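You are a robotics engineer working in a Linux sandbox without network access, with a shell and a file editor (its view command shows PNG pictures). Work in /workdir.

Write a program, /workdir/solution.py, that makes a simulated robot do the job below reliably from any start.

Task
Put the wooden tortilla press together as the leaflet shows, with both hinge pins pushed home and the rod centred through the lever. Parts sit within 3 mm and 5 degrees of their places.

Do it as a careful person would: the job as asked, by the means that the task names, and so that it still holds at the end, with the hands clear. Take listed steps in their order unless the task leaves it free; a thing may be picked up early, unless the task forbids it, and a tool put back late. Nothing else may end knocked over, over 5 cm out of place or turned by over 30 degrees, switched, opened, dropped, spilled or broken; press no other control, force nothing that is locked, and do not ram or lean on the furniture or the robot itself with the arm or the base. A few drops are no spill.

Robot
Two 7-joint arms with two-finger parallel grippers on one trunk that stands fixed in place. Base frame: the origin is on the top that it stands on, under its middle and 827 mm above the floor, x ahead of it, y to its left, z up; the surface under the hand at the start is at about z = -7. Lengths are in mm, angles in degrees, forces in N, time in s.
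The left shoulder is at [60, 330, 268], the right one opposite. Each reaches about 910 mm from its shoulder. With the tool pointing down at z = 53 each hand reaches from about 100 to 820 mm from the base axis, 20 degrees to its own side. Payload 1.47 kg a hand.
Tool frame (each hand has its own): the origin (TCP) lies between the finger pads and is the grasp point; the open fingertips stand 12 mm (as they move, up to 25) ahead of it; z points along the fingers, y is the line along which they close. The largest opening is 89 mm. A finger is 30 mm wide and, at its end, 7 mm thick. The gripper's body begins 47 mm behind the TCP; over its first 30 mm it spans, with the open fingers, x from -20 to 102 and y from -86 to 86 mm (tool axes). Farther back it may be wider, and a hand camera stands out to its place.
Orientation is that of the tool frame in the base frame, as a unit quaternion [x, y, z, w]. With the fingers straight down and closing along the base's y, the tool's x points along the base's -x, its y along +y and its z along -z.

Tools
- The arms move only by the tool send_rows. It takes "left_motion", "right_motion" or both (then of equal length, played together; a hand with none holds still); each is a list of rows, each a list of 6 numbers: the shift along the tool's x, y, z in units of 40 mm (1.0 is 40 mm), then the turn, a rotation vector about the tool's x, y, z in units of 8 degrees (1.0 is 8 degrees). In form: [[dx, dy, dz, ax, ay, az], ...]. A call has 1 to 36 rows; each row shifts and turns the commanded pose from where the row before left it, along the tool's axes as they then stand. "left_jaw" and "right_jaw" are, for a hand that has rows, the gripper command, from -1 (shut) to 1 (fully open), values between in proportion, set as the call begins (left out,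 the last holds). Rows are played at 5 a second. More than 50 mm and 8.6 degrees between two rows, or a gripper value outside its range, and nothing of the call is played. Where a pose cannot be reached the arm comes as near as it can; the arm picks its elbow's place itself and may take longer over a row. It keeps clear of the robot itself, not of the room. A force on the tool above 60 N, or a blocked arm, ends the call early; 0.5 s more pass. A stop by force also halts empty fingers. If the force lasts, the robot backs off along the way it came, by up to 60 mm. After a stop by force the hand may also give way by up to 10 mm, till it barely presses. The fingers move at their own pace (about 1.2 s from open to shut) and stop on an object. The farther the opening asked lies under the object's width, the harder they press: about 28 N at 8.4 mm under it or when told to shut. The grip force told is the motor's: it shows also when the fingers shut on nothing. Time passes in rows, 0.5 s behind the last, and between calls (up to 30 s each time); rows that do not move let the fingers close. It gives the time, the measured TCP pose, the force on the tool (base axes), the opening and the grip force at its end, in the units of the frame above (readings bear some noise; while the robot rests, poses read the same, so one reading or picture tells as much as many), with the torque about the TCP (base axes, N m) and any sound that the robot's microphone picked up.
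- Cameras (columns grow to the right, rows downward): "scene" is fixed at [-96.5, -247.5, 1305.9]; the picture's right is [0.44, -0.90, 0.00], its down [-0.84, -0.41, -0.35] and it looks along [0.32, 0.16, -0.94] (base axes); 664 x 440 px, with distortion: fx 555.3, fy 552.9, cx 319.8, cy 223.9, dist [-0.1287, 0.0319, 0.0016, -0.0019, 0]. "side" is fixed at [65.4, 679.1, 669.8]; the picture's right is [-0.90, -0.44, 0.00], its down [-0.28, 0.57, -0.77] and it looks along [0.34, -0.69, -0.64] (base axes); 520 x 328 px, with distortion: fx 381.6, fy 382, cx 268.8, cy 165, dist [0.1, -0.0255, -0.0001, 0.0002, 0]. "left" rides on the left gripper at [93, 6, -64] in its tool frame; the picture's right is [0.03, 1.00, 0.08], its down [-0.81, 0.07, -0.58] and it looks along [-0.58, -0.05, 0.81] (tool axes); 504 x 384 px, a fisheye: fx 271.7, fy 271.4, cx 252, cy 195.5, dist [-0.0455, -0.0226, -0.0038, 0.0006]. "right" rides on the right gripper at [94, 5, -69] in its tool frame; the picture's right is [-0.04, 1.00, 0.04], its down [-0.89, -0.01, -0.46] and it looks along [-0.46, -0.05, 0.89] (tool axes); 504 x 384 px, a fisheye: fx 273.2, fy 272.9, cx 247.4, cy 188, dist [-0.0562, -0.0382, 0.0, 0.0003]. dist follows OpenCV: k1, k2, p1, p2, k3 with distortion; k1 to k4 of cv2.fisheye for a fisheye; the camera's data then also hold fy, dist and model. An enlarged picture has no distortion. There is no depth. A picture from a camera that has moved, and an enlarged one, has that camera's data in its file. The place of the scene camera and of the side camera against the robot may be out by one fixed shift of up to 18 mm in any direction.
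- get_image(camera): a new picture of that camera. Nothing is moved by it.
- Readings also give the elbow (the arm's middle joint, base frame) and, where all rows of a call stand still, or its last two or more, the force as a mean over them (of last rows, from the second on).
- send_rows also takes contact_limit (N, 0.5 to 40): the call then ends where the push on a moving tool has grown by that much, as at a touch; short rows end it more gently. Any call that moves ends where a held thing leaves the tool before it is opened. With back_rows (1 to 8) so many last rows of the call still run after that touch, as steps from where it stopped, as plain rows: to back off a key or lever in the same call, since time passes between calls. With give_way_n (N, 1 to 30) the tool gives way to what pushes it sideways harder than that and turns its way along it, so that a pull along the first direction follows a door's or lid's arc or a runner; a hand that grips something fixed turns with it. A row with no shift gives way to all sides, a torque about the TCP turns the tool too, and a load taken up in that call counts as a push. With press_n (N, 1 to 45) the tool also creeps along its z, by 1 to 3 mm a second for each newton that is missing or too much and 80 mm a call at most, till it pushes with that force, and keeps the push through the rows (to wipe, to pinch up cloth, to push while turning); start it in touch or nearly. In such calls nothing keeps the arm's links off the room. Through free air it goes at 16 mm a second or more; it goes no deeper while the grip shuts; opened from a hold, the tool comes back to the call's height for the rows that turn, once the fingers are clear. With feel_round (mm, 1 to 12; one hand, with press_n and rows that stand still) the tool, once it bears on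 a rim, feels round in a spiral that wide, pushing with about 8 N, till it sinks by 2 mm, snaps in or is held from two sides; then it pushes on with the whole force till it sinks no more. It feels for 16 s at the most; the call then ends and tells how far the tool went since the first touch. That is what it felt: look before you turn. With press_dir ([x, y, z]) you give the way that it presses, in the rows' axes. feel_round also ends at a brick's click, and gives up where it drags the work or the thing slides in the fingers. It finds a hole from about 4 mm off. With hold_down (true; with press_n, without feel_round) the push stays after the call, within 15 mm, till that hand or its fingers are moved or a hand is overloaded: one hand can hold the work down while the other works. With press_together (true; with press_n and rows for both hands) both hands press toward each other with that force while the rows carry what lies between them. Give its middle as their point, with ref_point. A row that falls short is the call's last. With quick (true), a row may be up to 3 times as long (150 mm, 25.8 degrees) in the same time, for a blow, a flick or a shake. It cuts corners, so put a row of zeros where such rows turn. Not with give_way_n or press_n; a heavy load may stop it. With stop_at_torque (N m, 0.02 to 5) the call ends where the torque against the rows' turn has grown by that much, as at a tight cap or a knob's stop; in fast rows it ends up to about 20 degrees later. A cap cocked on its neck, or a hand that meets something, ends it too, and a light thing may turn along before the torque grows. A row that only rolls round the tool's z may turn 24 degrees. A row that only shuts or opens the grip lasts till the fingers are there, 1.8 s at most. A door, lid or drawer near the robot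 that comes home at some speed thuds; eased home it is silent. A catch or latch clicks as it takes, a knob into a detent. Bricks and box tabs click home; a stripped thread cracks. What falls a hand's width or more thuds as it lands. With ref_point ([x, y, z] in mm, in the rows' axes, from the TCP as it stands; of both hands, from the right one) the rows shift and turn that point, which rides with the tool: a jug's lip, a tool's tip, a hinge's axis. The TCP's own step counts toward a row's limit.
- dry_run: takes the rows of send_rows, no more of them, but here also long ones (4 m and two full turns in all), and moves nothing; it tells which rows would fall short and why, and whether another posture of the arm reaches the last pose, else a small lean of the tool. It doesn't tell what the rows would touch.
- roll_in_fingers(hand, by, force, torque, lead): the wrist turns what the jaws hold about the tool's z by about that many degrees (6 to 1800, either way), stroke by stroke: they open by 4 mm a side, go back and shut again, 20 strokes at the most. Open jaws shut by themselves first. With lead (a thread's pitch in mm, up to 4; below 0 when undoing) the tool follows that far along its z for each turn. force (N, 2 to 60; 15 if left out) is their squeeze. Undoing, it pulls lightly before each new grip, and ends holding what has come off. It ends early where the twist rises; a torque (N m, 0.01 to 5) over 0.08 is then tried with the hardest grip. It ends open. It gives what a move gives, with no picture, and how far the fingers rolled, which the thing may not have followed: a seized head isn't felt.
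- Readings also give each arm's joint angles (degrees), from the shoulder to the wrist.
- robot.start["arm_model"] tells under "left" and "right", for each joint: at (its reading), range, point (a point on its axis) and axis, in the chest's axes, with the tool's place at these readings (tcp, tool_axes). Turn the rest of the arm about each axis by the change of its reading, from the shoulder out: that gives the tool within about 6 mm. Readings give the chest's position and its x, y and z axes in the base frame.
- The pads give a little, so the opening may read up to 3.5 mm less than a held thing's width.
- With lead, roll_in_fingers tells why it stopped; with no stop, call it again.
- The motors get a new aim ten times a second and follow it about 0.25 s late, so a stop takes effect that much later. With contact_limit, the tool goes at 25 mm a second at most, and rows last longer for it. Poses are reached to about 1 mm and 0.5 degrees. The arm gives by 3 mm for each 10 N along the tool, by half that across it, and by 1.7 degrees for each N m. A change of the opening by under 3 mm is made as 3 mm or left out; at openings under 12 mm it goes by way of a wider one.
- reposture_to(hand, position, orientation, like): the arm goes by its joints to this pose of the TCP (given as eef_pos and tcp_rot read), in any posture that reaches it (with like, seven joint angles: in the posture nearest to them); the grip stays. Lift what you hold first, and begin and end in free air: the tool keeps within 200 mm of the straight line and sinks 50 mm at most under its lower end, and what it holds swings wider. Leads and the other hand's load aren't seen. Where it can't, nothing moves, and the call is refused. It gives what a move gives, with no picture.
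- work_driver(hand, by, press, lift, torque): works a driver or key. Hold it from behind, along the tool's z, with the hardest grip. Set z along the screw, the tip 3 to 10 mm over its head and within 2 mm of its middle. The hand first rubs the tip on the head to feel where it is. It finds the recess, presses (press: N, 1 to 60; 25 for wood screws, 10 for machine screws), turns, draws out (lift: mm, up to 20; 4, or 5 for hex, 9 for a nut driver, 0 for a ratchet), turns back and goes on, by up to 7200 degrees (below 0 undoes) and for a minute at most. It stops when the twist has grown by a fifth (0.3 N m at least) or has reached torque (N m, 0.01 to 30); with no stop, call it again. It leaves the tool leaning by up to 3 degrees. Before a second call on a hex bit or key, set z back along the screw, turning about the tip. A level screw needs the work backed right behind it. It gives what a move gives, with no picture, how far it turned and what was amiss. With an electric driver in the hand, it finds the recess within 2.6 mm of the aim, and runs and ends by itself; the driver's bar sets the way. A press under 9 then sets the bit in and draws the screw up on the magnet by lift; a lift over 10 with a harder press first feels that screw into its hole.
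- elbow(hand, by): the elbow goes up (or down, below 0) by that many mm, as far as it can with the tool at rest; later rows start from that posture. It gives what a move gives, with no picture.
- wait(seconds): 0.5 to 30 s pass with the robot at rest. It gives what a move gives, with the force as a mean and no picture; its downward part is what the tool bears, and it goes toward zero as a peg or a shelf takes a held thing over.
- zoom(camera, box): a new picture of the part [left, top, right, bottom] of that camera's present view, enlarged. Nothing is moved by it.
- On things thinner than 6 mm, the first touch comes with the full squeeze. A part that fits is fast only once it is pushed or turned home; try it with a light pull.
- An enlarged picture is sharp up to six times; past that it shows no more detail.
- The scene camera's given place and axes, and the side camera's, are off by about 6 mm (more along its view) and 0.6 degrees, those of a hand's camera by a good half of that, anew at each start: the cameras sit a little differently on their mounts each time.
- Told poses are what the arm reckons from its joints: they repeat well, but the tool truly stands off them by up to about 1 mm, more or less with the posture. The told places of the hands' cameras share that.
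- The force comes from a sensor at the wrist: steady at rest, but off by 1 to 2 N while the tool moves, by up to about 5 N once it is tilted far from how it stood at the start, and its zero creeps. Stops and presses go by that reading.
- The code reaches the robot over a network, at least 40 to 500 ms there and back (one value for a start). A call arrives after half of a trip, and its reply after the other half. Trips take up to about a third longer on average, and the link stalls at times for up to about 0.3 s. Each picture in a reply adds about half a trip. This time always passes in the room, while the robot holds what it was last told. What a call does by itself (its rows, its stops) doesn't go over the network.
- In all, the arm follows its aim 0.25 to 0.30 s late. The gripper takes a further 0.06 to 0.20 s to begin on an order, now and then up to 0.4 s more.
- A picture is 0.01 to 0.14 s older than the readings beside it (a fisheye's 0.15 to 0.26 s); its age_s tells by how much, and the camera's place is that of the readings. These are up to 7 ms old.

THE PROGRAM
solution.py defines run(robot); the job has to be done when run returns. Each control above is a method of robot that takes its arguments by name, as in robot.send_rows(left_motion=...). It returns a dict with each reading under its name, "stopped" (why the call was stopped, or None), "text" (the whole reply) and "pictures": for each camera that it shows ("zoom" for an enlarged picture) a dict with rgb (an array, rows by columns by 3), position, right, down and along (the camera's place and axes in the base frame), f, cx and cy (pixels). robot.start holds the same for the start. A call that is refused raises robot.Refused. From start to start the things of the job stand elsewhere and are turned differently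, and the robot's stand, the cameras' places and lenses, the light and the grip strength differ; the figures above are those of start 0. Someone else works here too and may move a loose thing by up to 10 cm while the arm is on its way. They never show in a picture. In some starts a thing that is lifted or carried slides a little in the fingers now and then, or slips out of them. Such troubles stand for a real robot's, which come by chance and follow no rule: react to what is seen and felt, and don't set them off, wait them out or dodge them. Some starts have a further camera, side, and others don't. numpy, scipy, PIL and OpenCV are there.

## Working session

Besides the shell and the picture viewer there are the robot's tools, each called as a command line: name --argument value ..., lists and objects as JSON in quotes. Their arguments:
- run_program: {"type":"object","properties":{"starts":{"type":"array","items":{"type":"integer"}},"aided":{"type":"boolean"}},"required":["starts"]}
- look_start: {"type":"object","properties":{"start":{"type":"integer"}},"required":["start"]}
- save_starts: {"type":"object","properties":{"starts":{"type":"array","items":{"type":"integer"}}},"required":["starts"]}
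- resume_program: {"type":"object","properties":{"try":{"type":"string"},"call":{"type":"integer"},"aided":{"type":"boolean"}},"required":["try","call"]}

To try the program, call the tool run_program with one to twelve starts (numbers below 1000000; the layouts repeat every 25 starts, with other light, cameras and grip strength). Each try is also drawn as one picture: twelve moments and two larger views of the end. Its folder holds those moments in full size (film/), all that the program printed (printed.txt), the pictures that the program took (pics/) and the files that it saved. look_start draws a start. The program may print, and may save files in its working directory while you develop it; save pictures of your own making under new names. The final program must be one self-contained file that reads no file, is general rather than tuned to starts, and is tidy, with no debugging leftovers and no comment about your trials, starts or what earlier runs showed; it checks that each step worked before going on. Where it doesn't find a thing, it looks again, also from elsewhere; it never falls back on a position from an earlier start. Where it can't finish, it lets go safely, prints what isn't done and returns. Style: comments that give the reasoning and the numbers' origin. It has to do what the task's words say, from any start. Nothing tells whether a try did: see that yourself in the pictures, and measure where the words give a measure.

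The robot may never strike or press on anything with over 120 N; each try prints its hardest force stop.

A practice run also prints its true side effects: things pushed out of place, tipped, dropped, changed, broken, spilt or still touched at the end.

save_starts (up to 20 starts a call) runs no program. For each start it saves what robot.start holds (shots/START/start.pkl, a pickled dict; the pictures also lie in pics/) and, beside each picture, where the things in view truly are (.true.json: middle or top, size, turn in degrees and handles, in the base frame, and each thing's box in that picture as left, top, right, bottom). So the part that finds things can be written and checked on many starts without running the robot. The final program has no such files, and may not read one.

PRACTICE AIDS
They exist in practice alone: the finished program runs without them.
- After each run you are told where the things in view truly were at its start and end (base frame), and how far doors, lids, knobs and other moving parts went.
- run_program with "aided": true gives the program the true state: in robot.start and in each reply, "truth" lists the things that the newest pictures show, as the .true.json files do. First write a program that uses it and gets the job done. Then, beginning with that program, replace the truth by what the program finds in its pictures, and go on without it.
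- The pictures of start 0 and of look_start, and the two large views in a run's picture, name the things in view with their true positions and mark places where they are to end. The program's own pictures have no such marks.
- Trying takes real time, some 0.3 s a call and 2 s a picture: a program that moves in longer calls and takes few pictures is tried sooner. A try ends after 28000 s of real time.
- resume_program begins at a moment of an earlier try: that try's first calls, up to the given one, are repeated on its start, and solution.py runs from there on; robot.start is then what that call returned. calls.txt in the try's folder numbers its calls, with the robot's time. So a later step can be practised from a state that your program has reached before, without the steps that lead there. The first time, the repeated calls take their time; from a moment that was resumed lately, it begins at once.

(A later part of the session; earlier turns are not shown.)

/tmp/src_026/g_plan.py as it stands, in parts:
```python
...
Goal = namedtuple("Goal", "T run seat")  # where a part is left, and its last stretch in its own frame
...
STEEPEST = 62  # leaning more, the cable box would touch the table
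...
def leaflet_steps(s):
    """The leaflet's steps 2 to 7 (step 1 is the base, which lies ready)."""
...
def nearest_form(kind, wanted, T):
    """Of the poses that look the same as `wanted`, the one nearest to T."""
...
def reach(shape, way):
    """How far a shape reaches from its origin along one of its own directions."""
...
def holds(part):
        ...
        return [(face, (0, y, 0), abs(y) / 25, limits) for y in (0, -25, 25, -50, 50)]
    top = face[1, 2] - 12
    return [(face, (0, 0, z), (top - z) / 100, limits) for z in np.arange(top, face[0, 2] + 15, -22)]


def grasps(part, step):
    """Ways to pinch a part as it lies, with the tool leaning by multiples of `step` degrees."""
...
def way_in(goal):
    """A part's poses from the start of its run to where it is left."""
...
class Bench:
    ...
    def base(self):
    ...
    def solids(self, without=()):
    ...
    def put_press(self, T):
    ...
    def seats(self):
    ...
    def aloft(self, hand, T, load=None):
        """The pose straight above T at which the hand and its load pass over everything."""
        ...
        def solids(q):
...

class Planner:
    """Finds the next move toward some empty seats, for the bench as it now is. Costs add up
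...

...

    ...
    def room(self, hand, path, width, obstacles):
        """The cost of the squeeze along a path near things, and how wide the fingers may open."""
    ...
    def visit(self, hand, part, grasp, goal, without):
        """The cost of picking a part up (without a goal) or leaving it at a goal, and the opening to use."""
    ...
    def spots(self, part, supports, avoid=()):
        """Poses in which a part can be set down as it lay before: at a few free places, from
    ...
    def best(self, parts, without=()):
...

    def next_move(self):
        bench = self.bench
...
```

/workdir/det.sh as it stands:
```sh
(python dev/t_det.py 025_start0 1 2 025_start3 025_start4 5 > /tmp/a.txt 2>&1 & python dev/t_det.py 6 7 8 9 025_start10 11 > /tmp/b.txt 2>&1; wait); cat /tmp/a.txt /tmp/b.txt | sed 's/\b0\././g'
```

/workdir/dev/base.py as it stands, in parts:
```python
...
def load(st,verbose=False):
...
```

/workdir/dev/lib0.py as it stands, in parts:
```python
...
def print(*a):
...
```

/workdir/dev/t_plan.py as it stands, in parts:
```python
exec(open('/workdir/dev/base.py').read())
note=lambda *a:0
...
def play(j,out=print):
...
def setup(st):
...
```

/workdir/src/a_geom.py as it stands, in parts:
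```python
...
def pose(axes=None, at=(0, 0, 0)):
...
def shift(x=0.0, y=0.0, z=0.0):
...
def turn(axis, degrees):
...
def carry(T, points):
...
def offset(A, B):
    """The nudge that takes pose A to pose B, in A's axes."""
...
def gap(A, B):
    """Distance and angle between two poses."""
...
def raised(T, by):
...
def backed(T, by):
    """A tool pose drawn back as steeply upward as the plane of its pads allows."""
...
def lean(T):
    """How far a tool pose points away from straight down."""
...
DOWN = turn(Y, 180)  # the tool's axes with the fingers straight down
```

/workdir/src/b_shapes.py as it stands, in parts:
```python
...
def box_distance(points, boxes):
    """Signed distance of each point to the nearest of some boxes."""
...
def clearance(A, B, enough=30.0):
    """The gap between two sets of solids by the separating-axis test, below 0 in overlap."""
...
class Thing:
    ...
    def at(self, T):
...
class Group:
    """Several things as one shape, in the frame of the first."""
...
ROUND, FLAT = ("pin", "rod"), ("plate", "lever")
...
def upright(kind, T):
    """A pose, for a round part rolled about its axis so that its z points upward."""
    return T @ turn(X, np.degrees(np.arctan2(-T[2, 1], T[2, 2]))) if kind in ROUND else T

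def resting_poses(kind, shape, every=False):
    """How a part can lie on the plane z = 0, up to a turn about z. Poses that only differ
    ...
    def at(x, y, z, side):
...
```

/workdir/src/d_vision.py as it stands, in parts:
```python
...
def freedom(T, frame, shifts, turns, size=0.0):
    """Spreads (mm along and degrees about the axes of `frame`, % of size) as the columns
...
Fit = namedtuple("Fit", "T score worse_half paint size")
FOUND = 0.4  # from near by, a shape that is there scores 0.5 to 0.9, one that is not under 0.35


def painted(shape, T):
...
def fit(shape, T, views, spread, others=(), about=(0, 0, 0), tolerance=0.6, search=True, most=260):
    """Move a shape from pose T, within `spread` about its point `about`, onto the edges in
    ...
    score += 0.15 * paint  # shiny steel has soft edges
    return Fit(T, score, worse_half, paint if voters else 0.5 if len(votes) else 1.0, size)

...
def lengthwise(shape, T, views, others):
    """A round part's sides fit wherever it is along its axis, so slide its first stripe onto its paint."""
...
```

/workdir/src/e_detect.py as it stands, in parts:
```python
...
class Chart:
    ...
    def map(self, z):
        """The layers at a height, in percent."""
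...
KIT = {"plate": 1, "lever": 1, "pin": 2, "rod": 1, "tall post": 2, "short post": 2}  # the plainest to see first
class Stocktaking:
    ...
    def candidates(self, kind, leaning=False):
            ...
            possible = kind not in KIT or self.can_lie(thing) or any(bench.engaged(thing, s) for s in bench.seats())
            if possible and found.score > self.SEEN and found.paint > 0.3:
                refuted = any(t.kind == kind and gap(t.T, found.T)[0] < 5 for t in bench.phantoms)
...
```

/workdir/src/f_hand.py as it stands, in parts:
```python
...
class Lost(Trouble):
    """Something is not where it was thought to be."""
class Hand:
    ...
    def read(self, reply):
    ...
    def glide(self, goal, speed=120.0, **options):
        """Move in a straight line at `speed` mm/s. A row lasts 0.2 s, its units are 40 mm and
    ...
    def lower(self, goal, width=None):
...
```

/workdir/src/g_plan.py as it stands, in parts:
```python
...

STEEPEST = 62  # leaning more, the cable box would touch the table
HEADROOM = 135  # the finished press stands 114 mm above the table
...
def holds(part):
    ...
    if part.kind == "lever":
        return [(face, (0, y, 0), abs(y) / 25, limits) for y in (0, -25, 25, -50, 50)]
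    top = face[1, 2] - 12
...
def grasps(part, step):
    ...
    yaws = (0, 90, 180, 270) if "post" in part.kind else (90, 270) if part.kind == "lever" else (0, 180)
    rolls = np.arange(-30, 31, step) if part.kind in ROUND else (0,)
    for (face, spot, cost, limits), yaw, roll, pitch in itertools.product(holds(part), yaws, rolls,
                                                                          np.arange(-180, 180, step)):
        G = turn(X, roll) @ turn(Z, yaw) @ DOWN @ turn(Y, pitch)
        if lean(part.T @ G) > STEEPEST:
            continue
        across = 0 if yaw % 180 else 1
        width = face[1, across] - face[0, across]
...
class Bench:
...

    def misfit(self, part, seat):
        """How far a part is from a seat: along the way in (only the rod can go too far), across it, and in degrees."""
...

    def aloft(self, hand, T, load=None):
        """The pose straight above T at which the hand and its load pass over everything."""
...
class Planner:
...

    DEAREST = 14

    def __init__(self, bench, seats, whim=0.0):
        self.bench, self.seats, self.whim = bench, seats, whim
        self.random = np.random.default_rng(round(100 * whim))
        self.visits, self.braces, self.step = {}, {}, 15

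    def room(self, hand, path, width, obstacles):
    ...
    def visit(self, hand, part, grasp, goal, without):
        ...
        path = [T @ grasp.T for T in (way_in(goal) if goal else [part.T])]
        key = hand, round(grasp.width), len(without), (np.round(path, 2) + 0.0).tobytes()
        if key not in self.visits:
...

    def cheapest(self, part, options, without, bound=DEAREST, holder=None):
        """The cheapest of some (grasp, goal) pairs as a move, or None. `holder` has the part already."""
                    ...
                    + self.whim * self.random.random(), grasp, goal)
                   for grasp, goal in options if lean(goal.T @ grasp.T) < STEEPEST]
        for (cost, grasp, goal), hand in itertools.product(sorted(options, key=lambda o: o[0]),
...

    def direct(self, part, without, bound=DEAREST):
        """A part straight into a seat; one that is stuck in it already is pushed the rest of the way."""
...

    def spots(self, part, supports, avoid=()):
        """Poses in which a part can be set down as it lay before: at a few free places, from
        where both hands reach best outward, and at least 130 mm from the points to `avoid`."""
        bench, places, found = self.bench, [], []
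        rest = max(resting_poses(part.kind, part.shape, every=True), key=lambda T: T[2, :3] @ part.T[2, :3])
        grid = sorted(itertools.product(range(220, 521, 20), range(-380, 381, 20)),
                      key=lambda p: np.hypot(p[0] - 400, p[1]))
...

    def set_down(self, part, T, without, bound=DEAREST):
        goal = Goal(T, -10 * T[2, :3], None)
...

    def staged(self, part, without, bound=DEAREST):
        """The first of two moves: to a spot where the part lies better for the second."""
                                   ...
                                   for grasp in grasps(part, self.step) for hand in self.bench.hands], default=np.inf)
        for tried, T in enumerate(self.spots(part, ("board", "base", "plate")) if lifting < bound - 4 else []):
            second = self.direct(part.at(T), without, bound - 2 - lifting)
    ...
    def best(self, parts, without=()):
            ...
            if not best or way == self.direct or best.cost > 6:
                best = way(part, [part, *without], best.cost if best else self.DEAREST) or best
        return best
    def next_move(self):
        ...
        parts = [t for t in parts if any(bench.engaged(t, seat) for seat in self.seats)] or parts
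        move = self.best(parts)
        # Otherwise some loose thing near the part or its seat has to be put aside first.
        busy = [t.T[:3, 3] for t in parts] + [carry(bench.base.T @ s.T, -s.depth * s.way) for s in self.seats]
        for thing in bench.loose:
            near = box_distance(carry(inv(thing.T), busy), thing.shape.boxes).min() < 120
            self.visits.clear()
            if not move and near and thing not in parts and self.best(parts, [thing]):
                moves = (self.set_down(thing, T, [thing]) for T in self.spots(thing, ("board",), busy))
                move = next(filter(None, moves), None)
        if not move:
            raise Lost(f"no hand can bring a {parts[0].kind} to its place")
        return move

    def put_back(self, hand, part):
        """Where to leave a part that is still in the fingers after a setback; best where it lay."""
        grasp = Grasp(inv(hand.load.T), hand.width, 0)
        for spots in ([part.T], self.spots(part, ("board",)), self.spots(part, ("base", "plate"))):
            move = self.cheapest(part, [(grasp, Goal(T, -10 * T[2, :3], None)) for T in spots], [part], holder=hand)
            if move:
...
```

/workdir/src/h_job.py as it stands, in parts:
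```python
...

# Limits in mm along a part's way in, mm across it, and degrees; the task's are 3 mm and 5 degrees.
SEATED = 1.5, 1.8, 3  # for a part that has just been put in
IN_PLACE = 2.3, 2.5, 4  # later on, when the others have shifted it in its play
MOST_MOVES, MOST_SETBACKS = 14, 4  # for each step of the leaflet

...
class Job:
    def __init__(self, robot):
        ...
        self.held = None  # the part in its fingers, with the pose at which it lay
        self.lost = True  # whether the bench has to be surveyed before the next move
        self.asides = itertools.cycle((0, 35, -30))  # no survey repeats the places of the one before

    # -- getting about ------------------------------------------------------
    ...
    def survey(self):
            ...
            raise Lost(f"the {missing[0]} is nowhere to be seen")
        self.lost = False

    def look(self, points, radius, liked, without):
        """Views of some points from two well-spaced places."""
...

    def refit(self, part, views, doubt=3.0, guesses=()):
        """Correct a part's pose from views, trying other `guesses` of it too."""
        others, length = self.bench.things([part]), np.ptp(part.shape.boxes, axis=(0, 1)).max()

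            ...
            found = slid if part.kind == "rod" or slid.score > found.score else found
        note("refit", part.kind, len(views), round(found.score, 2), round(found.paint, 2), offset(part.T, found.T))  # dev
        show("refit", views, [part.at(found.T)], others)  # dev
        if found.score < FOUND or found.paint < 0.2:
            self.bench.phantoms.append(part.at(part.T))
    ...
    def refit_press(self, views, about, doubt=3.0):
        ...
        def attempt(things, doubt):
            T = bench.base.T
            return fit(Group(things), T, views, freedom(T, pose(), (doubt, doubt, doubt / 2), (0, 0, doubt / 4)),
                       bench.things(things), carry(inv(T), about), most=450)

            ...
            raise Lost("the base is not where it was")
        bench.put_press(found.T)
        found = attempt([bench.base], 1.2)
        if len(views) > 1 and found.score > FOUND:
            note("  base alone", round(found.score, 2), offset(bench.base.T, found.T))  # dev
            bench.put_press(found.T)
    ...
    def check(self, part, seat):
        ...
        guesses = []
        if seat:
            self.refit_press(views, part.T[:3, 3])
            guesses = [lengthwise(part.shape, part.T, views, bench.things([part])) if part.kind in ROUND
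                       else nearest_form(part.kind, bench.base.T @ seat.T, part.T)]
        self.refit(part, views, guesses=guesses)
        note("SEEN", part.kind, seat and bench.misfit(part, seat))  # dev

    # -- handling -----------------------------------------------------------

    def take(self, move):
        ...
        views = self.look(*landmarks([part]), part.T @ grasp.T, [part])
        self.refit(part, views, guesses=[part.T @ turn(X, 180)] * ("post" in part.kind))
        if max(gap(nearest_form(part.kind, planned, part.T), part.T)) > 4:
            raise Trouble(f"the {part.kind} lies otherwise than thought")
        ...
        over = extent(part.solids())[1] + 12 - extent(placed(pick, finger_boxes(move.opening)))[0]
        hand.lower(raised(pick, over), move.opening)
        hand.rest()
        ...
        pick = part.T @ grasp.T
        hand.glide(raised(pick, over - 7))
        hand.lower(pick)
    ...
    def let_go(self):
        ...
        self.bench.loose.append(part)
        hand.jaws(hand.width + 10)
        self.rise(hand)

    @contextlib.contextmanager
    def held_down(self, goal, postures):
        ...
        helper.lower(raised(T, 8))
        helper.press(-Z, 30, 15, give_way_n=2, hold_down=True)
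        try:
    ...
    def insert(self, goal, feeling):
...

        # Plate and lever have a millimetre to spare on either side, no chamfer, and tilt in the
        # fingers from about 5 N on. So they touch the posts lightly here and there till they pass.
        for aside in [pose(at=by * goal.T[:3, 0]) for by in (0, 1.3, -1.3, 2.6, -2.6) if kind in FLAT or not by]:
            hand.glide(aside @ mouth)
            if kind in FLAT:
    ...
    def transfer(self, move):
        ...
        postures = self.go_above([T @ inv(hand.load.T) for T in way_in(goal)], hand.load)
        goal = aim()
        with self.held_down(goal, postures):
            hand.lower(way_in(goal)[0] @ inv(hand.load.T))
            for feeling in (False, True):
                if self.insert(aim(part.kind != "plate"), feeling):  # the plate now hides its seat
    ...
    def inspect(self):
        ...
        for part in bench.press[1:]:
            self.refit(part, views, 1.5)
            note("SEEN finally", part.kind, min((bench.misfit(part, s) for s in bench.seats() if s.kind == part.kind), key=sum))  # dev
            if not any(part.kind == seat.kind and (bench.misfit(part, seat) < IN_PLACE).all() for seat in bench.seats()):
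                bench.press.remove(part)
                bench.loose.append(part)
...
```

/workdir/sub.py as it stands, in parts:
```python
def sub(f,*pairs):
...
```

```bash
cd /workdir && cat > /tmp/e.py <<'EOF'
import sys; sys.path.insert(0,'/workdir')
from sub import *
sub('src/d_vision.py',('paint if voters else 0.5 if len(votes) else 1.0','paint if len(votes) else 1.0'),
('''one that is not under 0.35
''','''one that is not under 0.35
PAINTED = 0.1  # the least vote on its paint, which runs from -1 to 1
'''))
sub('src/e_detect.py',('found.paint > 0.3','found.paint > PAINTED'))
sub('src/h_job.py',('found.paint < 0.2','found.paint < PAINTED'),
('''# Limits in mm along a part's way in, mm across it, and degrees; the task's are 3 mm and 5 degrees.
SEATED = 1.5, 1.8, 3  # for a part that has just been put in
IN_PLACE = 2.3, 2.5, 4  # later on, when the others have shifted it in its play
MOST_MOVES, MOST_SETBACKS = 14, 4''','''# Limits in mm sideways, mm in height (which is seen less well) and degrees; the task's are 3 mm and 5 degrees.
SEATED = 1.7, 2.5, 3.5  # for a part that has just been put in
IN_PLACE = 2.4, 3, 4.5  # later on, when the others have shifted it in its play
MOST_MOVES, MOST_SETBACKS = 24, 10'''),
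('''        self.lost = True  # whether the bench has to be surveyed before the next move
''','''        self.lost = True  # whether the bench has to be surveyed before the next move
        self.surveyed = None  # where the base lay at the last survey
'''),
('''        self.lost = False

''','''        self.lost, self.surveyed = False, self.bench.base.T

'''),
('''    def refit(self, part, views, doubt=3.0, guesses=()):
        """Correct a part's pose from views, trying other `guesses` of it too."""
''','''    def refit(self, part, views, doubt=3.0, guesses=(), seat=None):
        """Correct a part's pose from views, trying other `guesses` of it too. Heights are told poorly
        from above, so a part that fits about as well when level with its `seat` is taken to be so."""
'''),
('''        note("refit", part.kind,''','''        if seat:
            T = nearest_form(part.kind, self.bench.base.T @ seat.T, found.T)
            if part.kind in ROUND:
                T = lengthwise(part.shape, T @ shift(offset(T, found.T)[0]), views, others)
            level = fit(part.shape, T, views, freedom(T, pose(), (1.2, 1.2, 0), (0, 0, 70 / length)), others)
            note("  level", round(level.score, 2), offset(T, level.T), "free", round(found.score, 2), offset(T, found.T))  # dev
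            found = level if level.score > found.score - 0.1 else found
        note("refit", part.kind,'''),
('''            return fit(Group(things), T, views, freedom(T, pose(), (doubt, doubt, doubt / 2), (0, 0, doubt / 4)),
''','''            height = doubt / 2 if len(views) > 1 else 0.15  # one view hardly tells it
            return fit(Group(things), T, views, freedom(T, pose(), (doubt, doubt, height), (0, 0, doubt / 4)),
'''),
('''            bench.put_press(found.T)

    def glance''','''            bench.put_press(found.T)
        self.lost |= gap(self.surveyed, bench.base.T)[0] > 5  # the board and all on it may have slid along

    def glance'''),
('''        self.refit(part, views, guesses=guesses)
''','''        self.refit(part, views, guesses=guesses, seat=seat)
'''),
('''        self.refit(part, views, guesses=[part.T @ turn(X, 180)] * ("post" in part.kind))
''','''        twins = [turn(X, 180)] * ("post" in part.kind) + [turn(Y, 90), turn(Y, -90)] * (part.kind == "lever")
        self.refit(part, views, guesses=[part.T @ twin for twin in twins])  # from far off they look alike
'''),
('hand.lower(raised(pick, over), move.opening)','hand.lower(backed(pick, over), move.opening)'),
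('hand.glide(raised(pick, over - 7))','hand.glide(backed(pick, over - 7))'),
('''        hand.jaws(hand.width + 10)
        self.rise(hand)
''','''        hand.jaws(hand.width + 10)
        hand.glide(backed(hand.aim, 35))
        self.rise(hand)
'''),
('helper.press(-Z, 30, 15,','helper.press(-Z, 38, 17,'),
('''        goal = aim()
        with self.held_down(goal, postures):
            hand.lower(way_in(goal)[0] @ inv(hand.load.T))
''','''        goal = aim()
        hand.lower(way_in(goal)[0] @ inv(hand.load.T))
        with self.held_down(goal, postures):
'''),
('''        # Plate and lever have a millimetre to spare on either side, no chamfer, and tilt in the
        # fingers from about 5 N on. So they touch the posts lightly here and there till they pass.
        for aside in [pose(at=by * goal.T[:3, 0]) for by in (0, 1.3, -1.3, 2.6, -2.6) if kind in FLAT or not by]:
''','''        # Plate and lever have a millimetre to spare on either side, no chamfer, and tilt in the fingers
        # from about 5 N on; the rod would shove the press. So they touch lightly here and there till they pass.
        tries = [(0, 0, 0)] + [(by, 0, 0) for by in (1.3, -1.3, 2.6, -2.6) if kind in FLAT] \\
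            + [by * axis for axis in (Z, Y) for by in (1.8, -1.8) if kind == "rod"]
        for aside in (pose(at=goal.T[:3, :3] @ step) for step in tries):
'''),
('''            self.refit(part, views, 1.5)
            note("SEEN finally", part.kind, min((bench.misfit(part, s) for s in bench.seats() if s.kind == part.kind), key=sum))  # dev
            if not any(part.kind == seat.kind and (bench.misfit(part, seat) < IN_PLACE).all() for seat in bench.seats()):
''','''            seat = next(seat for seat in bench.seats() if bench.engaged(part, seat))
            self.refit(part, views, 1.5, seat=seat)
            note("SEEN finally", part.kind, bench.misfit(part, seat))  # dev
            if (bench.misfit(part, seat) > IN_PLACE).any():
'''))
between('src/g_plan.py','    def misfit(self, part, seat):','    def aloft(','''    def from_seat(self, part, seat):
        return offset(nearest_form(part.kind, self.base.T @ seat.T, part.T), part.T)

    def misfit(self, part, seat):
        """How far a part is from a seat: sideways, in height, and in degrees."""
        step = self.from_seat(part, seat)
        return np.array([np.linalg.norm(step[:2]), abs(step[2]), np.linalg.norm(step[3:])])

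    def engaged(self, part, seat):
        """Whether a part is somewhere on its way into a seat."""
        step = self.from_seat(part, seat)
        along = step[:3] @ seat.way
        return part.kind == seat.kind and abs(along) < seat.depth - 2 \\
            and np.linalg.norm(step[:3] - along * seat.way) < 7 and np.linalg.norm(step[3:]) < 15

''')
sub('src/g_plan.py',
('STEEPEST = 62  # leaning more, the cable box would touch the table','STEEPEST = 62  # picking with more of a lean, the cable box would touch the table'),
('for y in (0, -25, 25, -50, 50)]','for y in (0, -19, 19, -38, 38, -57, 57)]'),
('''    rolls = np.arange(-30, 31, step) if part.kind in ROUND else (0,)
''','''    rolls = [turn(X, by) for by in np.arange(-30, 31, step) if part.kind in ROUND or not by]
    rolls += [turn(Y, 90)] * (part.kind == "lever")
'''),
('G = turn(X, roll) @ turn(Z, yaw) @ DOWN @ turn(Y, pitch)\n        if lean','G = roll @ turn(Z, yaw) @ DOWN @ turn(Y, pitch)\n        if lean'),
('across = 0 if yaw % 180 else 1','across = np.abs(G[:3, 1]).argmax()'),
('''    DEAREST = 14

''',''),
('''        self.visits, self.braces, self.step = {}, {}, 15
''','''        self.visits, self.braces = {}, {}
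        self.step, self.dearest = 15, 14  # degrees between the leans tried, and the highest cost accepted
'''),
('without, bound=DEAREST, holder=None','without, bound, holder=None'),
('if lean(goal.T @ grasp.T) < STEEPEST]','if lean(goal.T @ grasp.T) < 92]'),
('def direct(self, part, without, bound=DEAREST)','def direct(self, part, without, bound)'),
('def set_down(self, part, T, without, bound=DEAREST)','def set_down(self, part, T, without, bound)'),
('''    def spots(self, part, supports, avoid=()):
        """Poses in which a part can be set down as it lay before: at a few free places, from
        where both hands reach best outward, and at least 130 mm from the points to `avoid`."""''',
'''    def spots(self, part, supports, avoid=(), tipped=pose()):
        """Poses in which a part can be set down as it lay before, or `tipped` from that: at a few free
        places, from where both hands reach best outward, and at least 130 mm from the points to `avoid`."""'''),
('''        rest = max(resting_poses(part.kind, part.shape, every=True), key=lambda T: T[2, :3] @ part.T[2, :3])
''','''        up = (part.T @ tipped)[2, :3]
        rest = max(resting_poses(part.kind, part.shape, every=True), key=lambda T: T[2, :3] @ up)
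'''),
('''    def staged(self, part, without, bound=DEAREST):''','''    def stages(self, part):
        """Poses at which a part may be left between two moves."""
        supports, up = ("board", "base", "plate"), part.T[2, :3]
        if part.kind == "lever" and abs(up[2]) < 0.7:
            # Only across an end of the plate's batten is there room for a finger under it, to right it.
            plate, = [t for t in self.bench.press if t.kind == "plate"]
            return [plate.T @ pose(at=np.array([x, -20.5, 34]) * self.bench.scale) @ turn(Z, yaw) @ shift(y=-2) @ turn(Y, roll)
                    for x, yaw, roll in itertools.product((-51, 51), (0, 180), (0, 180))]
        if "post" in part.kind and up[2] < -0.7:  # on its head: each move gives it a quarter turn
            return [T for axis in (X, -X, Y, -Y) for T in self.spots(part, supports, tipped=turn(axis, 90))]
        return self.spots(part, supports)

    def staged(self, part, without, bound):'''),
('enumerate(self.spots(part, ("board", "base", "plate")) if lifting','enumerate(self.stages(part) if lifting'),
('best.cost if best else self.DEAREST','best.cost if best else self.dearest'),
('for T in spots], [part], holder=hand)','for T in spots], [part], 25, hand)'))
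between('src/g_plan.py','        move = self.best(parts)','    def put_back','''        busy = [t.T[:3, 3] for t in parts] + [carry(bench.base.T @ s.T, -s.depth * s.way) for s in self.seats]
        for self.step, self.dearest in ((15, 14), (7.5, 25)):
            move = self.best(parts)
            # Otherwise some loose thing near the part or its seat has to be put aside first.
            for thing in bench.loose:
                near = box_distance(carry(inv(thing.T), busy), thing.shape.boxes).min() < 120
                if not move and near and thing not in parts and self.best(parts, [thing]):
                    moves = (self.set_down(thing, T, [thing], self.dearest) for T in self.spots(thing, ("board",), busy))
                    move = next(filter(None, moves), None)
            if move:
                return move
        raise Lost(f"no hand can bring a {parts[0].kind} to its place")

''')
sub('src/g_plan.py',('key = hand, round(grasp.width), len(without), (','key = hand, round(grasp.width), *without, ('))
sub('src/b_shapes.py',('''    """A pose, for a round part rolled about its axis so that its z points upward."""
''','''    """A pose, rolled about the part's axis as far as that makes no difference, so that its z points upward."""
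    if kind == "lever":
        return max(T, T @ turn(Y, 180), key=lambda rolled: rolled[2, 2] - rolled[2, 0])
'''))
EOF
python /tmp/e.py; grep -n "DEAREST" src/*.py; cat > dev/t_odd.py <<'EOF'
exec(open('/workdir/dev/t_plan.py').read().split("if __name__")[0])
for st in map(int,sys.argv[1:]):
    j=setup(st);b=j.bench;seen=set()
    for p in b.loose:
        if p.kind=='lever': p.T=upright('lever',raised(p.T@turn(Y,90),.5))
        if 'post' in p.kind and p.kind not in seen and p.T[2,2]>.9: p.T=p.T@turn(X,180);seen.add(p.kind)
    print('start',st,end=':');play(j)
EOF
(python dev/t_odd.py 0 1 2 > /tmp/a.txt 2>&1 & python dev/t_odd.py 5 7 11 > /tmp/b.txt 2>&1; wait); cat /tmp/a.txt /tmp/b.txt
```

```text
start 0: short l 1.3 15/15  0s; short l 15.0 15/75 STAGE[300.   0.  50.] 39s; short l 4.9 45/45  0s; plate r 2.7 0/0  0s; pin l 3.8 9/15  7s; pin r 4.2 16/30  2s; tall  r 1.1 0/0  1s; tall  l 13.1 23/68 STAGE[400.   0.  74.] 102s; tall  l 4.6 45/45  0s; lever l 10.8 0/90 STAGE[343.  53.  90.] 2s; lever l 0.6 0/0  0s; rod l 3.4 0/0  3s; rod l 0.6 0/0 PUSH 0s;
start 1: short l 0.6 0/0  0s; short l 10.5 60/30 STAGE[320.   0.  51.] 3s; short l 4.5 60/30  0s; plate r 1.9 0/0  0s; pin l 2.8 6/0  4s; pin l 4.1 16/0  3s; tall  r 0.9 0/0  0s; tall  r 12.4 60/30 STAGE[320. -20.  74.] 12s; tall  l 4.7 45/45  1s;  NONE no hand can bring a lever to its place [ 350.92 -123.33   15.66] 5.0
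 rod l 3.1 14/21  2s; rod r 0.4 0/0 PUSH 0s;
start 2: short l 1.2 0/0  0s; short r 12.0 60/30 STAGE[ 400. -100.   19.] 7s; short r 4.7 45/45  0s; plate l 3.2 15/15  0s; pin l 5.6 15/47  9s; pin l 3.2 30/30 PUSH 2s; pin l 8.8 6/6 STAGE[ 400. -100.   10.] 16s; pin r 4.7 16/15  7s; tall  r 1.5 15/15  1s; tall  r 15.4 15/75 STAGE[300. 120.  70.] 31s; tall  r 6.8 30/60  5s; lever l 12.4 0/90 STAGE[362.  84.  86.] 3s; lever r 1.0 0/0  0s; rod l 3.2 15/21  2s; rod l 0.4 0/0 PUSH 0s;
start 5: short l 0.8 0/0  0s; short r 10.8 60/30 STAGE[400.   0.  52.] 5s; short r 4.4 45/45  0s; plate r 1.5 0/0  0s; pin l 3.1 6/0  7s; pin r 4.2 6/0  3s; tall  l 1.5 15/15  1s; tall  r 11.6 60/30 STAGE[440.  20.  76.] 10s; tall  l 4.7 45/45  0s; lever l 11.0 0/90 STAGE[370.  81.  91.] 2s; lever l 0.7 0/0  0s; rod l 3.6 2/15  3s; rod r 0.6 0/0 PUSH 0s;
start 7: short l 1.4 0/0  0s;  NONE no hand can bring a short post to its place [ 493.25 -196.45   26.94] 104.8
 plate r 2.1 0/0  0s; pin l 2.8 6/0  8s; pin l 6.7 9/9 STAGE[400.   0.  64.] 10s; pin r 3.0 6/0  4s; tall  l 0.6 0/0  0s; tall  r 12.0 60/30 STAGE[400. -20.  74.] 11s; tall  l 4.6 45/45  1s; lever l 10.6 0/90 STAGE[338.  21.  89.] 2s; lever l 0.4 0/0  0s; rod l 3.9 19/15  3s; rod l 0.6 0/0 PUSH 0s;
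start 11: short l 0.6 0/0  0s;  NONE no hand can bring a short post to its place [ 264.09 -251.02   22.93] 130.7
 plate r 2.1 0/0  0s; pin l 3.3 13/0  8s; pin l 10.4 38/39 STAGE[400.   0.  57.] 18s; pin r 2.9 6/0  3s; tall  r 1.6 15/15  1s; tall  l 12.7 60/30 STAGE[400. 260.  15.] 8s; tall  r 4.7 45/45  0s; lever l 11.8 0/90 STAGE[327.  76.  81.] 3s; lever l 0.9 0/0  0s; rod l 3.9 3/15  5s; rod l 0.7 0/0 PUSH 0s;
```

```bash
cd /workdir && cat > /tmp/e.py <<'EOF'
import sys; sys.path.insert(0,'/workdir')
from sub import *
between('src/g_plan.py','            plate, = [t for t in self.bench.press','        if "post" in part.kind and up[2]','''            plate, = [t for t in self.bench.press if t.kind == "plate"]
            poses = [plate.T @ pose(at=np.array([x, -20.5, 34]) * self.bench.scale) @ turn(Z, yaw) @ turn(Y, roll)
                     for x, yaw, roll in itertools.product((-51, 51), range(0, 360, 30), (0, 180))]
            return [T for T in poses if clearance(part.at(raised(T, 4)).solids(), self.bench.solids([part]), 3) > 2]
''')
sub('src/g_plan.py',('abs(y) / 25, limits) for y in (0, -19, 19, -38, 38, -57, 57)]','abs(y) / 25, limits) for y in range(-76, 77, 19)]'),
('''        raise Lost(f"no hand can bring a''','''        for part in parts:  # more may be possible from a free place
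            if move := self.aside(part, busy):
                return move
        raise Lost(f"no hand can bring a'''),
('''                    moves = (self.set_down(thing, T, [thing], self.dearest) for T in self.spots(thing, ("board",), busy))
                    move = next(filter(None, moves), None)
''','''                    move = self.aside(thing, busy)
'''),
('''    def next_move(self):''','''    def aside(self, part, avoid):
        moves = (self.set_down(part, T, [part], self.dearest) for T in self.spots(part, ("board",), avoid))
        return min(itertools.islice(filter(None, moves), 8), key=lambda move: move.cost, default=None)

    def next_move(self):'''))
EOF
python /tmp/e.py; (python dev/t_odd.py 1 11 6 > /tmp/a.txt 2>&1 & python dev/t_odd.py 7 8 10 > /tmp/b.txt 2>&1; wait); cat /tmp/a.txt /tmp/b.txt
```

```text
Still running in the background as job /tmp/bash_jobs.1000/5bb5cfb09682 (pid 6544).
```

```bash
sleep 200; cat /tmp/a.txt /tmp/b.txt; ps aux | grep t_odd | head
```

```text
start 7: short l 1.4 0/0  0s; short l 0.7 0/0 STAGE[440. 160.  27.] 111s; short r 12.7 60/30 STAGE[400.   0.  50.] 5s; short l 4.6 60/30  0s; plate r 2.1 0/0  0s; pin l 2.8 6/0  8s; pin l 6.7 9/9 STAGE[400.   0.  64.] 11s; pin r 3.0 6/0  4s; tall  l 0.6 0/0  0s; tall  r 12.0 60/30 STAGE[400. -20.  74.] 11s; tall  l 4.6 45/45  1s; lever l 10.6 0/90 STAGE[340.  20.  89.] 4s; lever l 0.4 0/0  0s; rod l 3.9 19/15  3s; rod l 0.6 0/0 PUSH 0s;
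start 8: short l 2.6 15/15  0s; short r 10.9 60/30 STAGE[460.  60.  53.] 3s; short r 4.1 60/30  0s; plate r 1.8 0/0  0s; pin r 4.1 6/15  20s; pin l 4.6 19/30  4s; tall  r 9.3 15/15 STAGE[340.  40.  69.] 9s; tall  r 4.9 30/60  0s; tall  r 11.3 60/30 STAGE[340.  40.  75.] 7s; tall  r 4.6 45/45  0s; lever r 12.2 15/90 STAGE[409.   9.  90.] 7s; lever l 0.6 0/0  0s; rod l 3.3 15/15  3s; rod r 0.7 0/0 PUSH 0s;
start 10: short r 1.2 0/0  0s; short l 11.6 60/30 STAGE[400.   0.  55.] 5s; short r 4.5 30/60  0s; plate r 1.9 0/0  0s; pin r 2.5 6/0  9s; pin l 3.4 16/0  3s; tall  l 1.0 0/0  0s; tall  l 10.9 60/30 STAGE[400.   0.  78.] 10s; tall  l 4.7 60/30  0s; lever l 10.8 0/90 STAGE[345.  53.  94.] 5s; lever l 0.7 0/0  0s; rod l 3.8 0/15  3s; rod r 0.8 0/0 PUSH 0s;
agent     6569  0.0  0.0   4320  2644 ?        S    14:52   0:00 grep t_odd
```

```bash
cd /workdir && kill -- -$(cat /tmp/bash_jobs.1000/5bb5cfb09682/pid); cat > /tmp/t.py <<'EOF'
exec(open('/workdir/dev/t_plan.py').read().split("if __name__")[0])
j=setup(int(sys.argv[1]));b=j.bench
print(b.base.T)
for s in b.seats()[:7]:
    p=[p for p in b.loose if p.kind==s.kind][0];p.T=b.base.T@s.T;j.empty([s])
p=[p for p in b.loose if p.kind=='lever'][0];p.T=upright('lever',raised(p.T@turn(Y,90),.5))
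pl=Planner(b,b.seats()[7:8]);G=list(grasps(p,15));print(len(G))
t=time.time()
for T in pl.stages(p):
    goal=Goal(T,-10*T[2,:3],None);obs=b.solids([p])
    ok=[g for g in G if pl.room(b.hands[0],[A@g.T for A in way_in(goal)],g.width,obs)[1]]
    c=[pl.visit(h,p,g,goal,[p])[0] for g in ok for h in b.hands]
    print(offset(b.base.T,T).round(),len(ok),round(min(c,default=99),1),round(time.time()-t))
EOF
timeout 400 python /tmp/t.py 1
```

```text
[[ -1.     0.09   0.   292.39]
 [ -0.09  -1.     0.    37.25]
 [  0.     0.     1.    19.56]
 [  0.     0.     0.     1.  ]]
128
[-50.   0.  70.   0.   0.  -0.] 0 99 0
[-50.   0.  70.   0. 180.   0.] 0 99 0
[-50.   0.  70.   0.   0.  60.] 1 0.6 0
[-50.   0.  70. -90. 156.   0.] 0 99 1
[-50.   0.  70.   0.   0.  90.] 2 0.6 1
[ -50.    0.   70. -127.  127.    0.] 1 0.7 1
[-50.   0.  70.   0.   0. 120.] 2 0.9 1
[ -50.    0.   70. -156.   90.    0.] 2 0.7 1
[-50.   0.  70.   0.   0. 150.] 0 99 2
[ -50.    0.   70. -174.   47.    0.] 1 1.5 2
[-50.   0.  70.   0.   0. 180.] 0 99 2
[ -50.    0.   70. -180.    0.    0.] 0 99 2
[ -50.    0.   70.   -0.   -0. -120.] 4 0.5 2
[-50.   0.  70. 156.  90.  -0.] 9 0.4 3
[-50.   0.  70.  -0.  -0. -90.] 7 0.6 3
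[-50.   0.  70. 127. 127.  -0.] 11 0.4 3
[-50.   0.  70.   0.   0. -60.] 9 0.6 3
[-50.   0.  70.  90. 156.  -0.] 11 0.4 4
[-50.   0.  70.   0.   0. -30.] 5 0.6 4
[-50.   0.  70.  47. 174.  -0.] 0 99 4
[50.  0. 70.  0.  0. -0.] 0 99 4
[ 50.   0.  70.   0. 180.   0.] 15 inf 5
[50.  0. 70.  0.  0. 30.] 0 99 5
[ 50.   0.  70. -47. 174.   0.] 15 2.6 6
[50.  0. 70.  0.  0. 60.] 0 99 6
[ 50.   0.  70. -90. 156.   0.] 8 inf 6
[50.  0. 70.  0.  0. 90.] 5 1.9 6
[  50.    0.   70. -127.  127.    0.] 3 inf 7
[ 50.   0.  70.   0.   0. 120.] 3 inf 7
[  50.    0.   70. -156.   90.    0.] 0 99 7
[ 50.   0.  70.   0.   0. 180.] 10 inf 7
[  50.    0.   70. -180.    0.    0.] 0 99 7
[  50.    0.   70.   -0.   -0. -150.] 5 inf 8
[ 50.   0.  70. 174.  47.  -0.] 0 99 8
[  50.    0.   70.   -0.   -0. -120.] 3 inf 8
[ 50.   0.  70. 156.  90.  -0.] 0 99 8
[ 50.   0.  70.  -0.  -0. -90.] 2 inf 8
[ 50.   0.  70. 127. 127.  -0.] 3 inf 8
[ 50.   0.  70.   0.   0. -60.] 0 99 9
[ 50.   0.  70.  90. 156.  -0.] 2 inf 9
```

```bash
cd /workdir && (timeout 420 python -u dev/t_odd.py 1 6 > /tmp/a.txt 2>&1 & timeout 420 python -u dev/t_odd.py 11 > /tmp/b.txt 2>&1; wait); cat /tmp/a.txt; echo; cat /tmp/b.txt
```

```text
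start 1: short l 0.6 0/0  0s; short l 10.5 60/30 STAGE[320.   0.  51.] 3s; short l 4.5 60/30  0s; plate r 1.9 0/0  0s; pin l 2.8 6/0  4s; pin l 4.1 16/0  3s; tall  r 0.9 0/0  0s; tall  r 12.4 60/30 STAGE[320. -20.  74.] 12s; tall  l 4.7 45/45  1s; lever r 12.4 0/90 STAGE[342.  41.  90.] 4s; lever l 1.2 0/0  0s; rod l 3.1 14/21  2s; rod r 0.4 0/0 PUSH 0s;
start 6: short l 0.8 0/0  0s; short r 1.5 15/15 STAGE[340.  60.  21.] 42s; plate r 1.7 0/0 STAGE[400. 180.  20.] 16s; plate r 1.6 0/0 STAGE[400. 180.  20.] 13s; plate r 1.6 0/0 STAGE[400. 180.  20.] 13s; plate r 1.6 0/0 STAGE[400. 180.  20.] 13s; plate r 1.6 0/0 STAGE[400. 180.  20.] 13s; plate r 1.6 0/0 STAGE[400. 180.  20.] 13s; plate r 1.7 0/0  0s; pin l 3.2 9/21  4s; pin r 7.8 6/6 STAGE[400. -60.  56.] 11s; pin r 2.6 6/15  3s; tall  l 1.6 0/0  1s; tall  l 11.8 60/30 STAGE[400. -60.  65.] 7s; tall  l 4.5 45/45  0s; lever l 11.3 0/90 STAGE[352. -19.  80.] 4s; lever l 0.8 0/0  0s; rod l 3.7 15/15  3s; rod l 0.6 0/0 PUSH 0s;

start 11: short l 0.6 0/0  0s; short l 1.9 15/15 STAGE[400. 140.  22.] 134s; short l 1.3 0/0 STAGE[ 360. -140.   22.] 106s; short l 1.3 0/0 STAGE[400. 140.  22.] 85s;
```

```bash
cd /workdir && cat > /tmp/e.py <<'EOF'
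import sys; sys.path.insert(0,'/workdir')
from sub import *
sub('src/g_plan.py',
('''    top = face[1, 2] - 12
''','''    if up[2] < -0.7:  # a post on its head is laid on one of its sides next
        return [(face, (0, 0, 6), 0, [limits[0]] + [(side, 1 - reach(part.shape, side)) for side in (X, -X, Y, -Y)])]
    top = face[1, 2] - 12
'''),
('''            if len(places) > 5 or any(np.linalg.norm(place - p) < 90 for p in places) \\
                    or any(np.linalg.norm(place - p[:2]) < 130 for p in avoid):
''','''            if len(places) > 5 or any(np.linalg.norm(place - p[:2]) < 90 for p in [*places, *avoid]):
'''),
('''                if box_distance(feet, support.shape.boxes).max() <= 0 \\
''','''                if box_distance(feet, support.shape.boxes).max() <= 0 and not crowds(part.at(T), avoid) \\
'''),
('and at least 130 mm from the points to `avoid`','and away from the points to `avoid`'),
('''class Planner:''','''def crowds(thing, points):
    """Whether a thing could be in the way of a hand that works at one of some points."""
    return any(box_distance(carry(inv(thing.T), point), thing.shape.boxes) < 110 for point in points)


class Planner:'''),
('''                near = box_distance(carry(inv(thing.T), busy), thing.shape.boxes).min() < 120
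                if not move and near and thing''','''                if not move and crowds(thing, busy) and thing'''))
EOF
python /tmp/e.py; (timeout 500 python -u dev/t_odd.py 7 6 0 > /tmp/a.txt 2>&1 & timeout 500 python -u dev/t_odd.py 11 2 9 > /tmp/b.txt 2>&1; wait); cat /tmp/a.txt; echo; cat /tmp/b.txt
```

```text
start 7: short l 1.4 0/0  0s; short l 11.7 37/53 STAGE[400.   0.  50.] 56s; short l 5.3 60/30  0s; plate r 2.1 0/0  0s; pin l 2.8 6/0  8s; pin l 6.7 9/9 STAGE[400.   0.  64.] 10s; pin r 3.0 6/0  4s; tall  l 0.6 0/0  0s; tall  r 11.4 45/45 STAGE[400. -20.  74.] 9s; tall  l 4.6 45/45  1s; lever l 10.6 0/90 STAGE[340.  20.  89.] 4s; lever l 0.4 0/0  0s; rod l 3.9 19/15  3s; rod l 0.6 0/0 PUSH 0s;
start 6: short l 0.8 0/0  0s; short r 12.0 45/45 STAGE[380. -20.  43.] 3s; short r 4.6 45/45  0s; plate r 1.8 0/0  0s; pin l 3.3 9/15  5s; pin r 7.8 6/6 STAGE[400. -60.  56.] 11s; pin r 2.6 6/15  3s; tall  l 1.6 0/0  1s; tall  l 10.9 45/45 STAGE[400. -60.  65.] 7s; tall  l 5.3 45/45  0s; lever l 11.3 0/90 STAGE[352. -19.  80.] 5s; lever l 0.8 0/0  0s; rod l 3.7 15/15  3s; rod l 0.6 0/0 PUSH 0s;
start 0: short l 1.3 15/15  0s; short l 13.7 15/75 STAGE[400.   0.  50.] 41s; short r 4.9 60/30  0s; plate r 2.7 0/0  0s; pin l 3.8 9/15  7s; pin r 4.2 16/30  2s; tall  r 1.1 0/0  1s; tall  l 11.8 30/60 STAGE[400.   0.  74.] 10s; tall  l 4.6 45/45  0s; lever l 10.1 0/90 STAGE[345.  53.  90.] 4s; lever r 0.7 0/0  0s; rod l 3.4 0/0  3s; rod l 0.6 0/0 PUSH 0s;

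start 11: short l 0.6 0/0  0s; short l 13.3 30/60 STAGE[400.   0.  44.] 5s; short r 4.4 45/45  0s; plate r 2.1 0/0  0s; pin l 3.3 13/0  8s; pin l 10.4 38/39 STAGE[400.   0.  57.] 17s; pin r 2.9 6/0  3s; tall  r 1.6 15/15  1s; tall  l 10.8 45/45 STAGE[ 340. -160.   15.] 7s; tall  l 4.8 30/60  0s; lever l 11.8 0/90 STAGE[329.  76.  81.] 5s; lever l 0.9 0/0  0s; rod l 3.9 3/15  4s; rod l 0.7 0/0 PUSH 0s;
start 2: short l 1.2 0/0  0s; short l 10.5 45/45 STAGE[400. 100.  48.] 3s; short r 4.5 30/60  0s; plate l 3.2 15/15  0s; pin l 5.6 15/47  9s; pin l 3.2 30/30 PUSH 2s; pin l 8.8 6/6 STAGE[ 400. -100.   10.] 16s; pin r 4.7 16/15  7s; tall  r 1.5 15/15  1s; tall  r 11.1 45/45 STAGE[ 400. -100.   19.] 7s; tall  l 4.7 45/45  0s; lever l 12.4 0/90 STAGE[360.  84.  86.] 7s; lever r 1.0 0/0  0s; rod l 3.2 15/21  2s; rod l 0.4 0/0 PUSH 0s;
start 9: short r 10.9 30/30 STAGE[400.   0.  11.] 5s; short l 4.8 45/45  0s; short r 13.4 45/45 STAGE[400.   0.  11.] 3s; short r 5.2 45/45  0s; plate r 2.4 0/0  0s; pin r 2.9 6/0  8s; pin r 4.8 9/15  2s; tall  l 9.1 0/0 STAGE[420.   0.   9.] 10s; tall  l 4.9 45/45  1s; tall  l 10.3 45/45 STAGE[460. 180.  16.] 7s; tall  r 4.6 45/45  0s; lever r 12.3 0/90 STAGE[314.  39.  82.] 10s; lever r 1.1 0/0  0s; rod l 3.0 15/15  2s; rod l 0.1 0/0 PUSH 0s;
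```

```bash
cd /workdir && cat build.py && cat >> dev/hooks.py <<'EOF'
_KIND={'press base':'base','short hinge post':'short post','tall lever post':'tall post','hinge pin':'pin','pressing plate':'plate','press lever':'lever','lever rod':'rod','tortilla press board':'board'}
def _truth(robot, cams=('scene',)):
    out = []
    for c in cams:
        tr = robot.get_image(camera=c).get('truth') or []
        if isinstance(tr, dict): tr = tr.get('things') or [x for v in tr.values() for x in (v['things'] if isinstance(v, dict) else v)]
        out += [x for x in tr if x['name'] in _KIND and not any(o['centre'] == x['centre'] and o['name'] == x['name'] for o in out)]
    return out
def _judge(robot):
    tr = _truth(robot, ('scene', _job[0].hand.name))
    b = [x for x in tr if x['name'] == 'press base']
    if not b: return
    s = b[0]['size'][1] / 270; seats = [t for v in leaflet_steps(s).values() for t in v]
    def errs(d):
        B = pose(at=b[0]['centre']) @ turn(Z, b[0]['yaw'] + d)
        return [(_KIND[x['name']], min(np.linalg.norm((B @ t.T)[:3, 3] - x['centre']) for t in seats if t.kind == _KIND[x['name']])) for x in tr if _KIND[x['name']] in KIT]
    E = min((errs(d) for d in np.linspace(-.5, .5, 11)), key=lambda E: sum(min(e, 5) ** 2 for _, e in E))
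    note('JUDGE DONE', len(E), ' '.join(f'{k[:5]} {e:.1f}' for k, e in E))
_withdraw = Job.withdraw
def _withdraw2(self):
    _withdraw(self)
    try: _judge(self.robot)
    except Exception: note(traceback.format_exc())
Job.withdraw = _withdraw2
_keep = keep_survey
def keep_survey(job, overviews):
    _keep(job, overviews)
    try:
        f = f'f{_n[0]:03d}.pkl'; D = pickle.load(open(f, 'rb')); D['truth'] = _truth(job.robot); pickle.dump(D, open(f, 'wb')); _tr[:] = D['truth']
    except Exception: note(traceback.format_exc())
import fcntl
_Stock = Stocktaking; _tr = []
class Stocktaking:
    def __init__(self, *a): self.a = a
    def run(self):
        while True:
            for k in range(3):
                with open(f'/tmp/stock{k}.lock', 'w') as f:
                    try: fcntl.flock(f, fcntl.LOCK_EX | fcntl.LOCK_NB)
                    except OSError: continue
                    r = _Stock(*self.a).run()
                    for t in self.a[0].loose:
                        e = min([np.linalg.norm(t.T[:3, 3] - x['centre']) for x in _tr if _KIND[x['name']] == t.kind], default=-1)
                        if e > 4.5: note('SURVEY ERR', t.kind, t.T[:3, 3], round(e, 1), [x['centre'] for x in _tr if _KIND[x['name']] == t.kind])
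                    return r
            __import__('select').select([], [], [], 1)
EOF
python build.py && python -c "import solution" && (time bash det.sh) 2>&1 | grep -A1 -E "^start|real" | grep -v "^--"
```

```text
import sys,glob,re
src=''.join(open(f).read() for f in sorted(glob.glob('/workdir/src/[a-y]_*.py')))
if 'final' in sys.argv:
    src=''.join(l for l in src.splitlines(True) if not l.rstrip().endswith('# dev'))
else:
    src="import os\nos.environ['OMP_NUM_THREADS']='1';os.environ['OPENBLAS_NUM_THREADS']='1'\n"+src+open('/workdir/dev/hooks.py').read()
    for a in sys.argv[1:]: src+=open(f'/workdir/dev/{a}.py').read()
open('/workdir/solution.py','w').write(src);compile(src,'solution.py','exec');print(len(src.splitlines()),'lines')
2206 lines
start 0 missing [] ds% -.11 table -6.2 [.91, .92, .77] 51 s
    board .8 base 1.1 plate 1.4 lever 1.4 pin 1.0 pin 1.0 rod 1.1 tall  1.1 tall  .7 short 1.1 short .8
start 1 missing [] ds% -.13 table -5.7 [.26, .89, .78] 48 s
    board 1.0 base .8 plate 1.2 lever .9 pin .8 pin .8 rod 1.6 tall  .5 tall  1.1 short 1.2 short 1.1
start 2 missing [] ds% -.05 table -6.4 [.12, .77, .68] 46 s
    board 1.2 base 1.7 plate 1.6 lever 2.4 pin .4 pin 1.8 rod 1.8 tall  1.3 tall  1.5 short 1.6 short .9
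start 3 missing [] ds% -.09 table -5.5 [.24, .81, .62] 186 s
    board 1.6 base 1.9 plate 2.0 lever 1.9 pin 1.1 pin 1.5 rod 1.7 tall  .9 tall  2.5 short 1.4 short 1.8
start 4 missing [] ds% .04 table -.8 [.6, .64, .7] 61 s
    board 1.1 base .7 plate 1.5 lever 1.0 pin 1.1 pin 2.4 rod 1.8 tall  .8 tall  .9 short 1.4 short 1.3
start 5 missing [] ds% .03 table -3.8 [.53, .74, .76] 47 s
    board 1.1 base 1.3 plate 1.0 lever .5 pin .4 pin 1.5 rod 1.7 tall  1.3 tall  .9 short 1.3 short .7
start 6 missing [] ds% .01 table -10.1 [.7, .78, .74] 64 s
    board 1.1 base 1.3 plate .6 lever 1.1 pin .9 pin .4 rod 4.0 tall  .7 tall  .9 short 1.7 short 1.2
start 7 missing [] ds% .17 table -6.9 [.83, .83, .74] 58 s
    board 1.1 base 1.4 plate 1.3 lever 1.0 pin .8 pin 1.3 rod 1.2 tall  .3 tall  .7 short 1.2 short 1.1
start 8 missing [] ds% -.03 table -.9 [.27, .67, .64] 46 s
    board 1.5 base 1.4 plate 2.3 lever 1.6 pin 1.7 pin 1.5 rod 1.2 tall  .6 tall  2.2 short .9 short 1.1
start 9 missing [] ds% -.04 table -10.0 [.55, .87, .8] 65 s
    board .4 base 1.0 plate 1.2 lever .5 pin .5 pin 1.3 rod 1.5 tall  1.0 tall  .7 short .8 short 1.2
start 10 missing [] ds% -.11 table -1.8 [.51, .65, .79] 50 s
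    board 1.0 base .6 plate .5 lever 1.1 pin 1.5 pin .8 rod 2.7 tall  .9 tall  1.0 short 1.2 short 2.0
start 11 missing [] ds% -.12 table -8.8 [.6, .78, .74] 156 s
    board 1.3 base 1.6 plate 1.5 lever .5 pin 3.0 pin 3.0 rod 2.7 tall  1.5 tall  2.0 short 1.3 short 1.7
real	7m19.336s
user	14m28.787s
```

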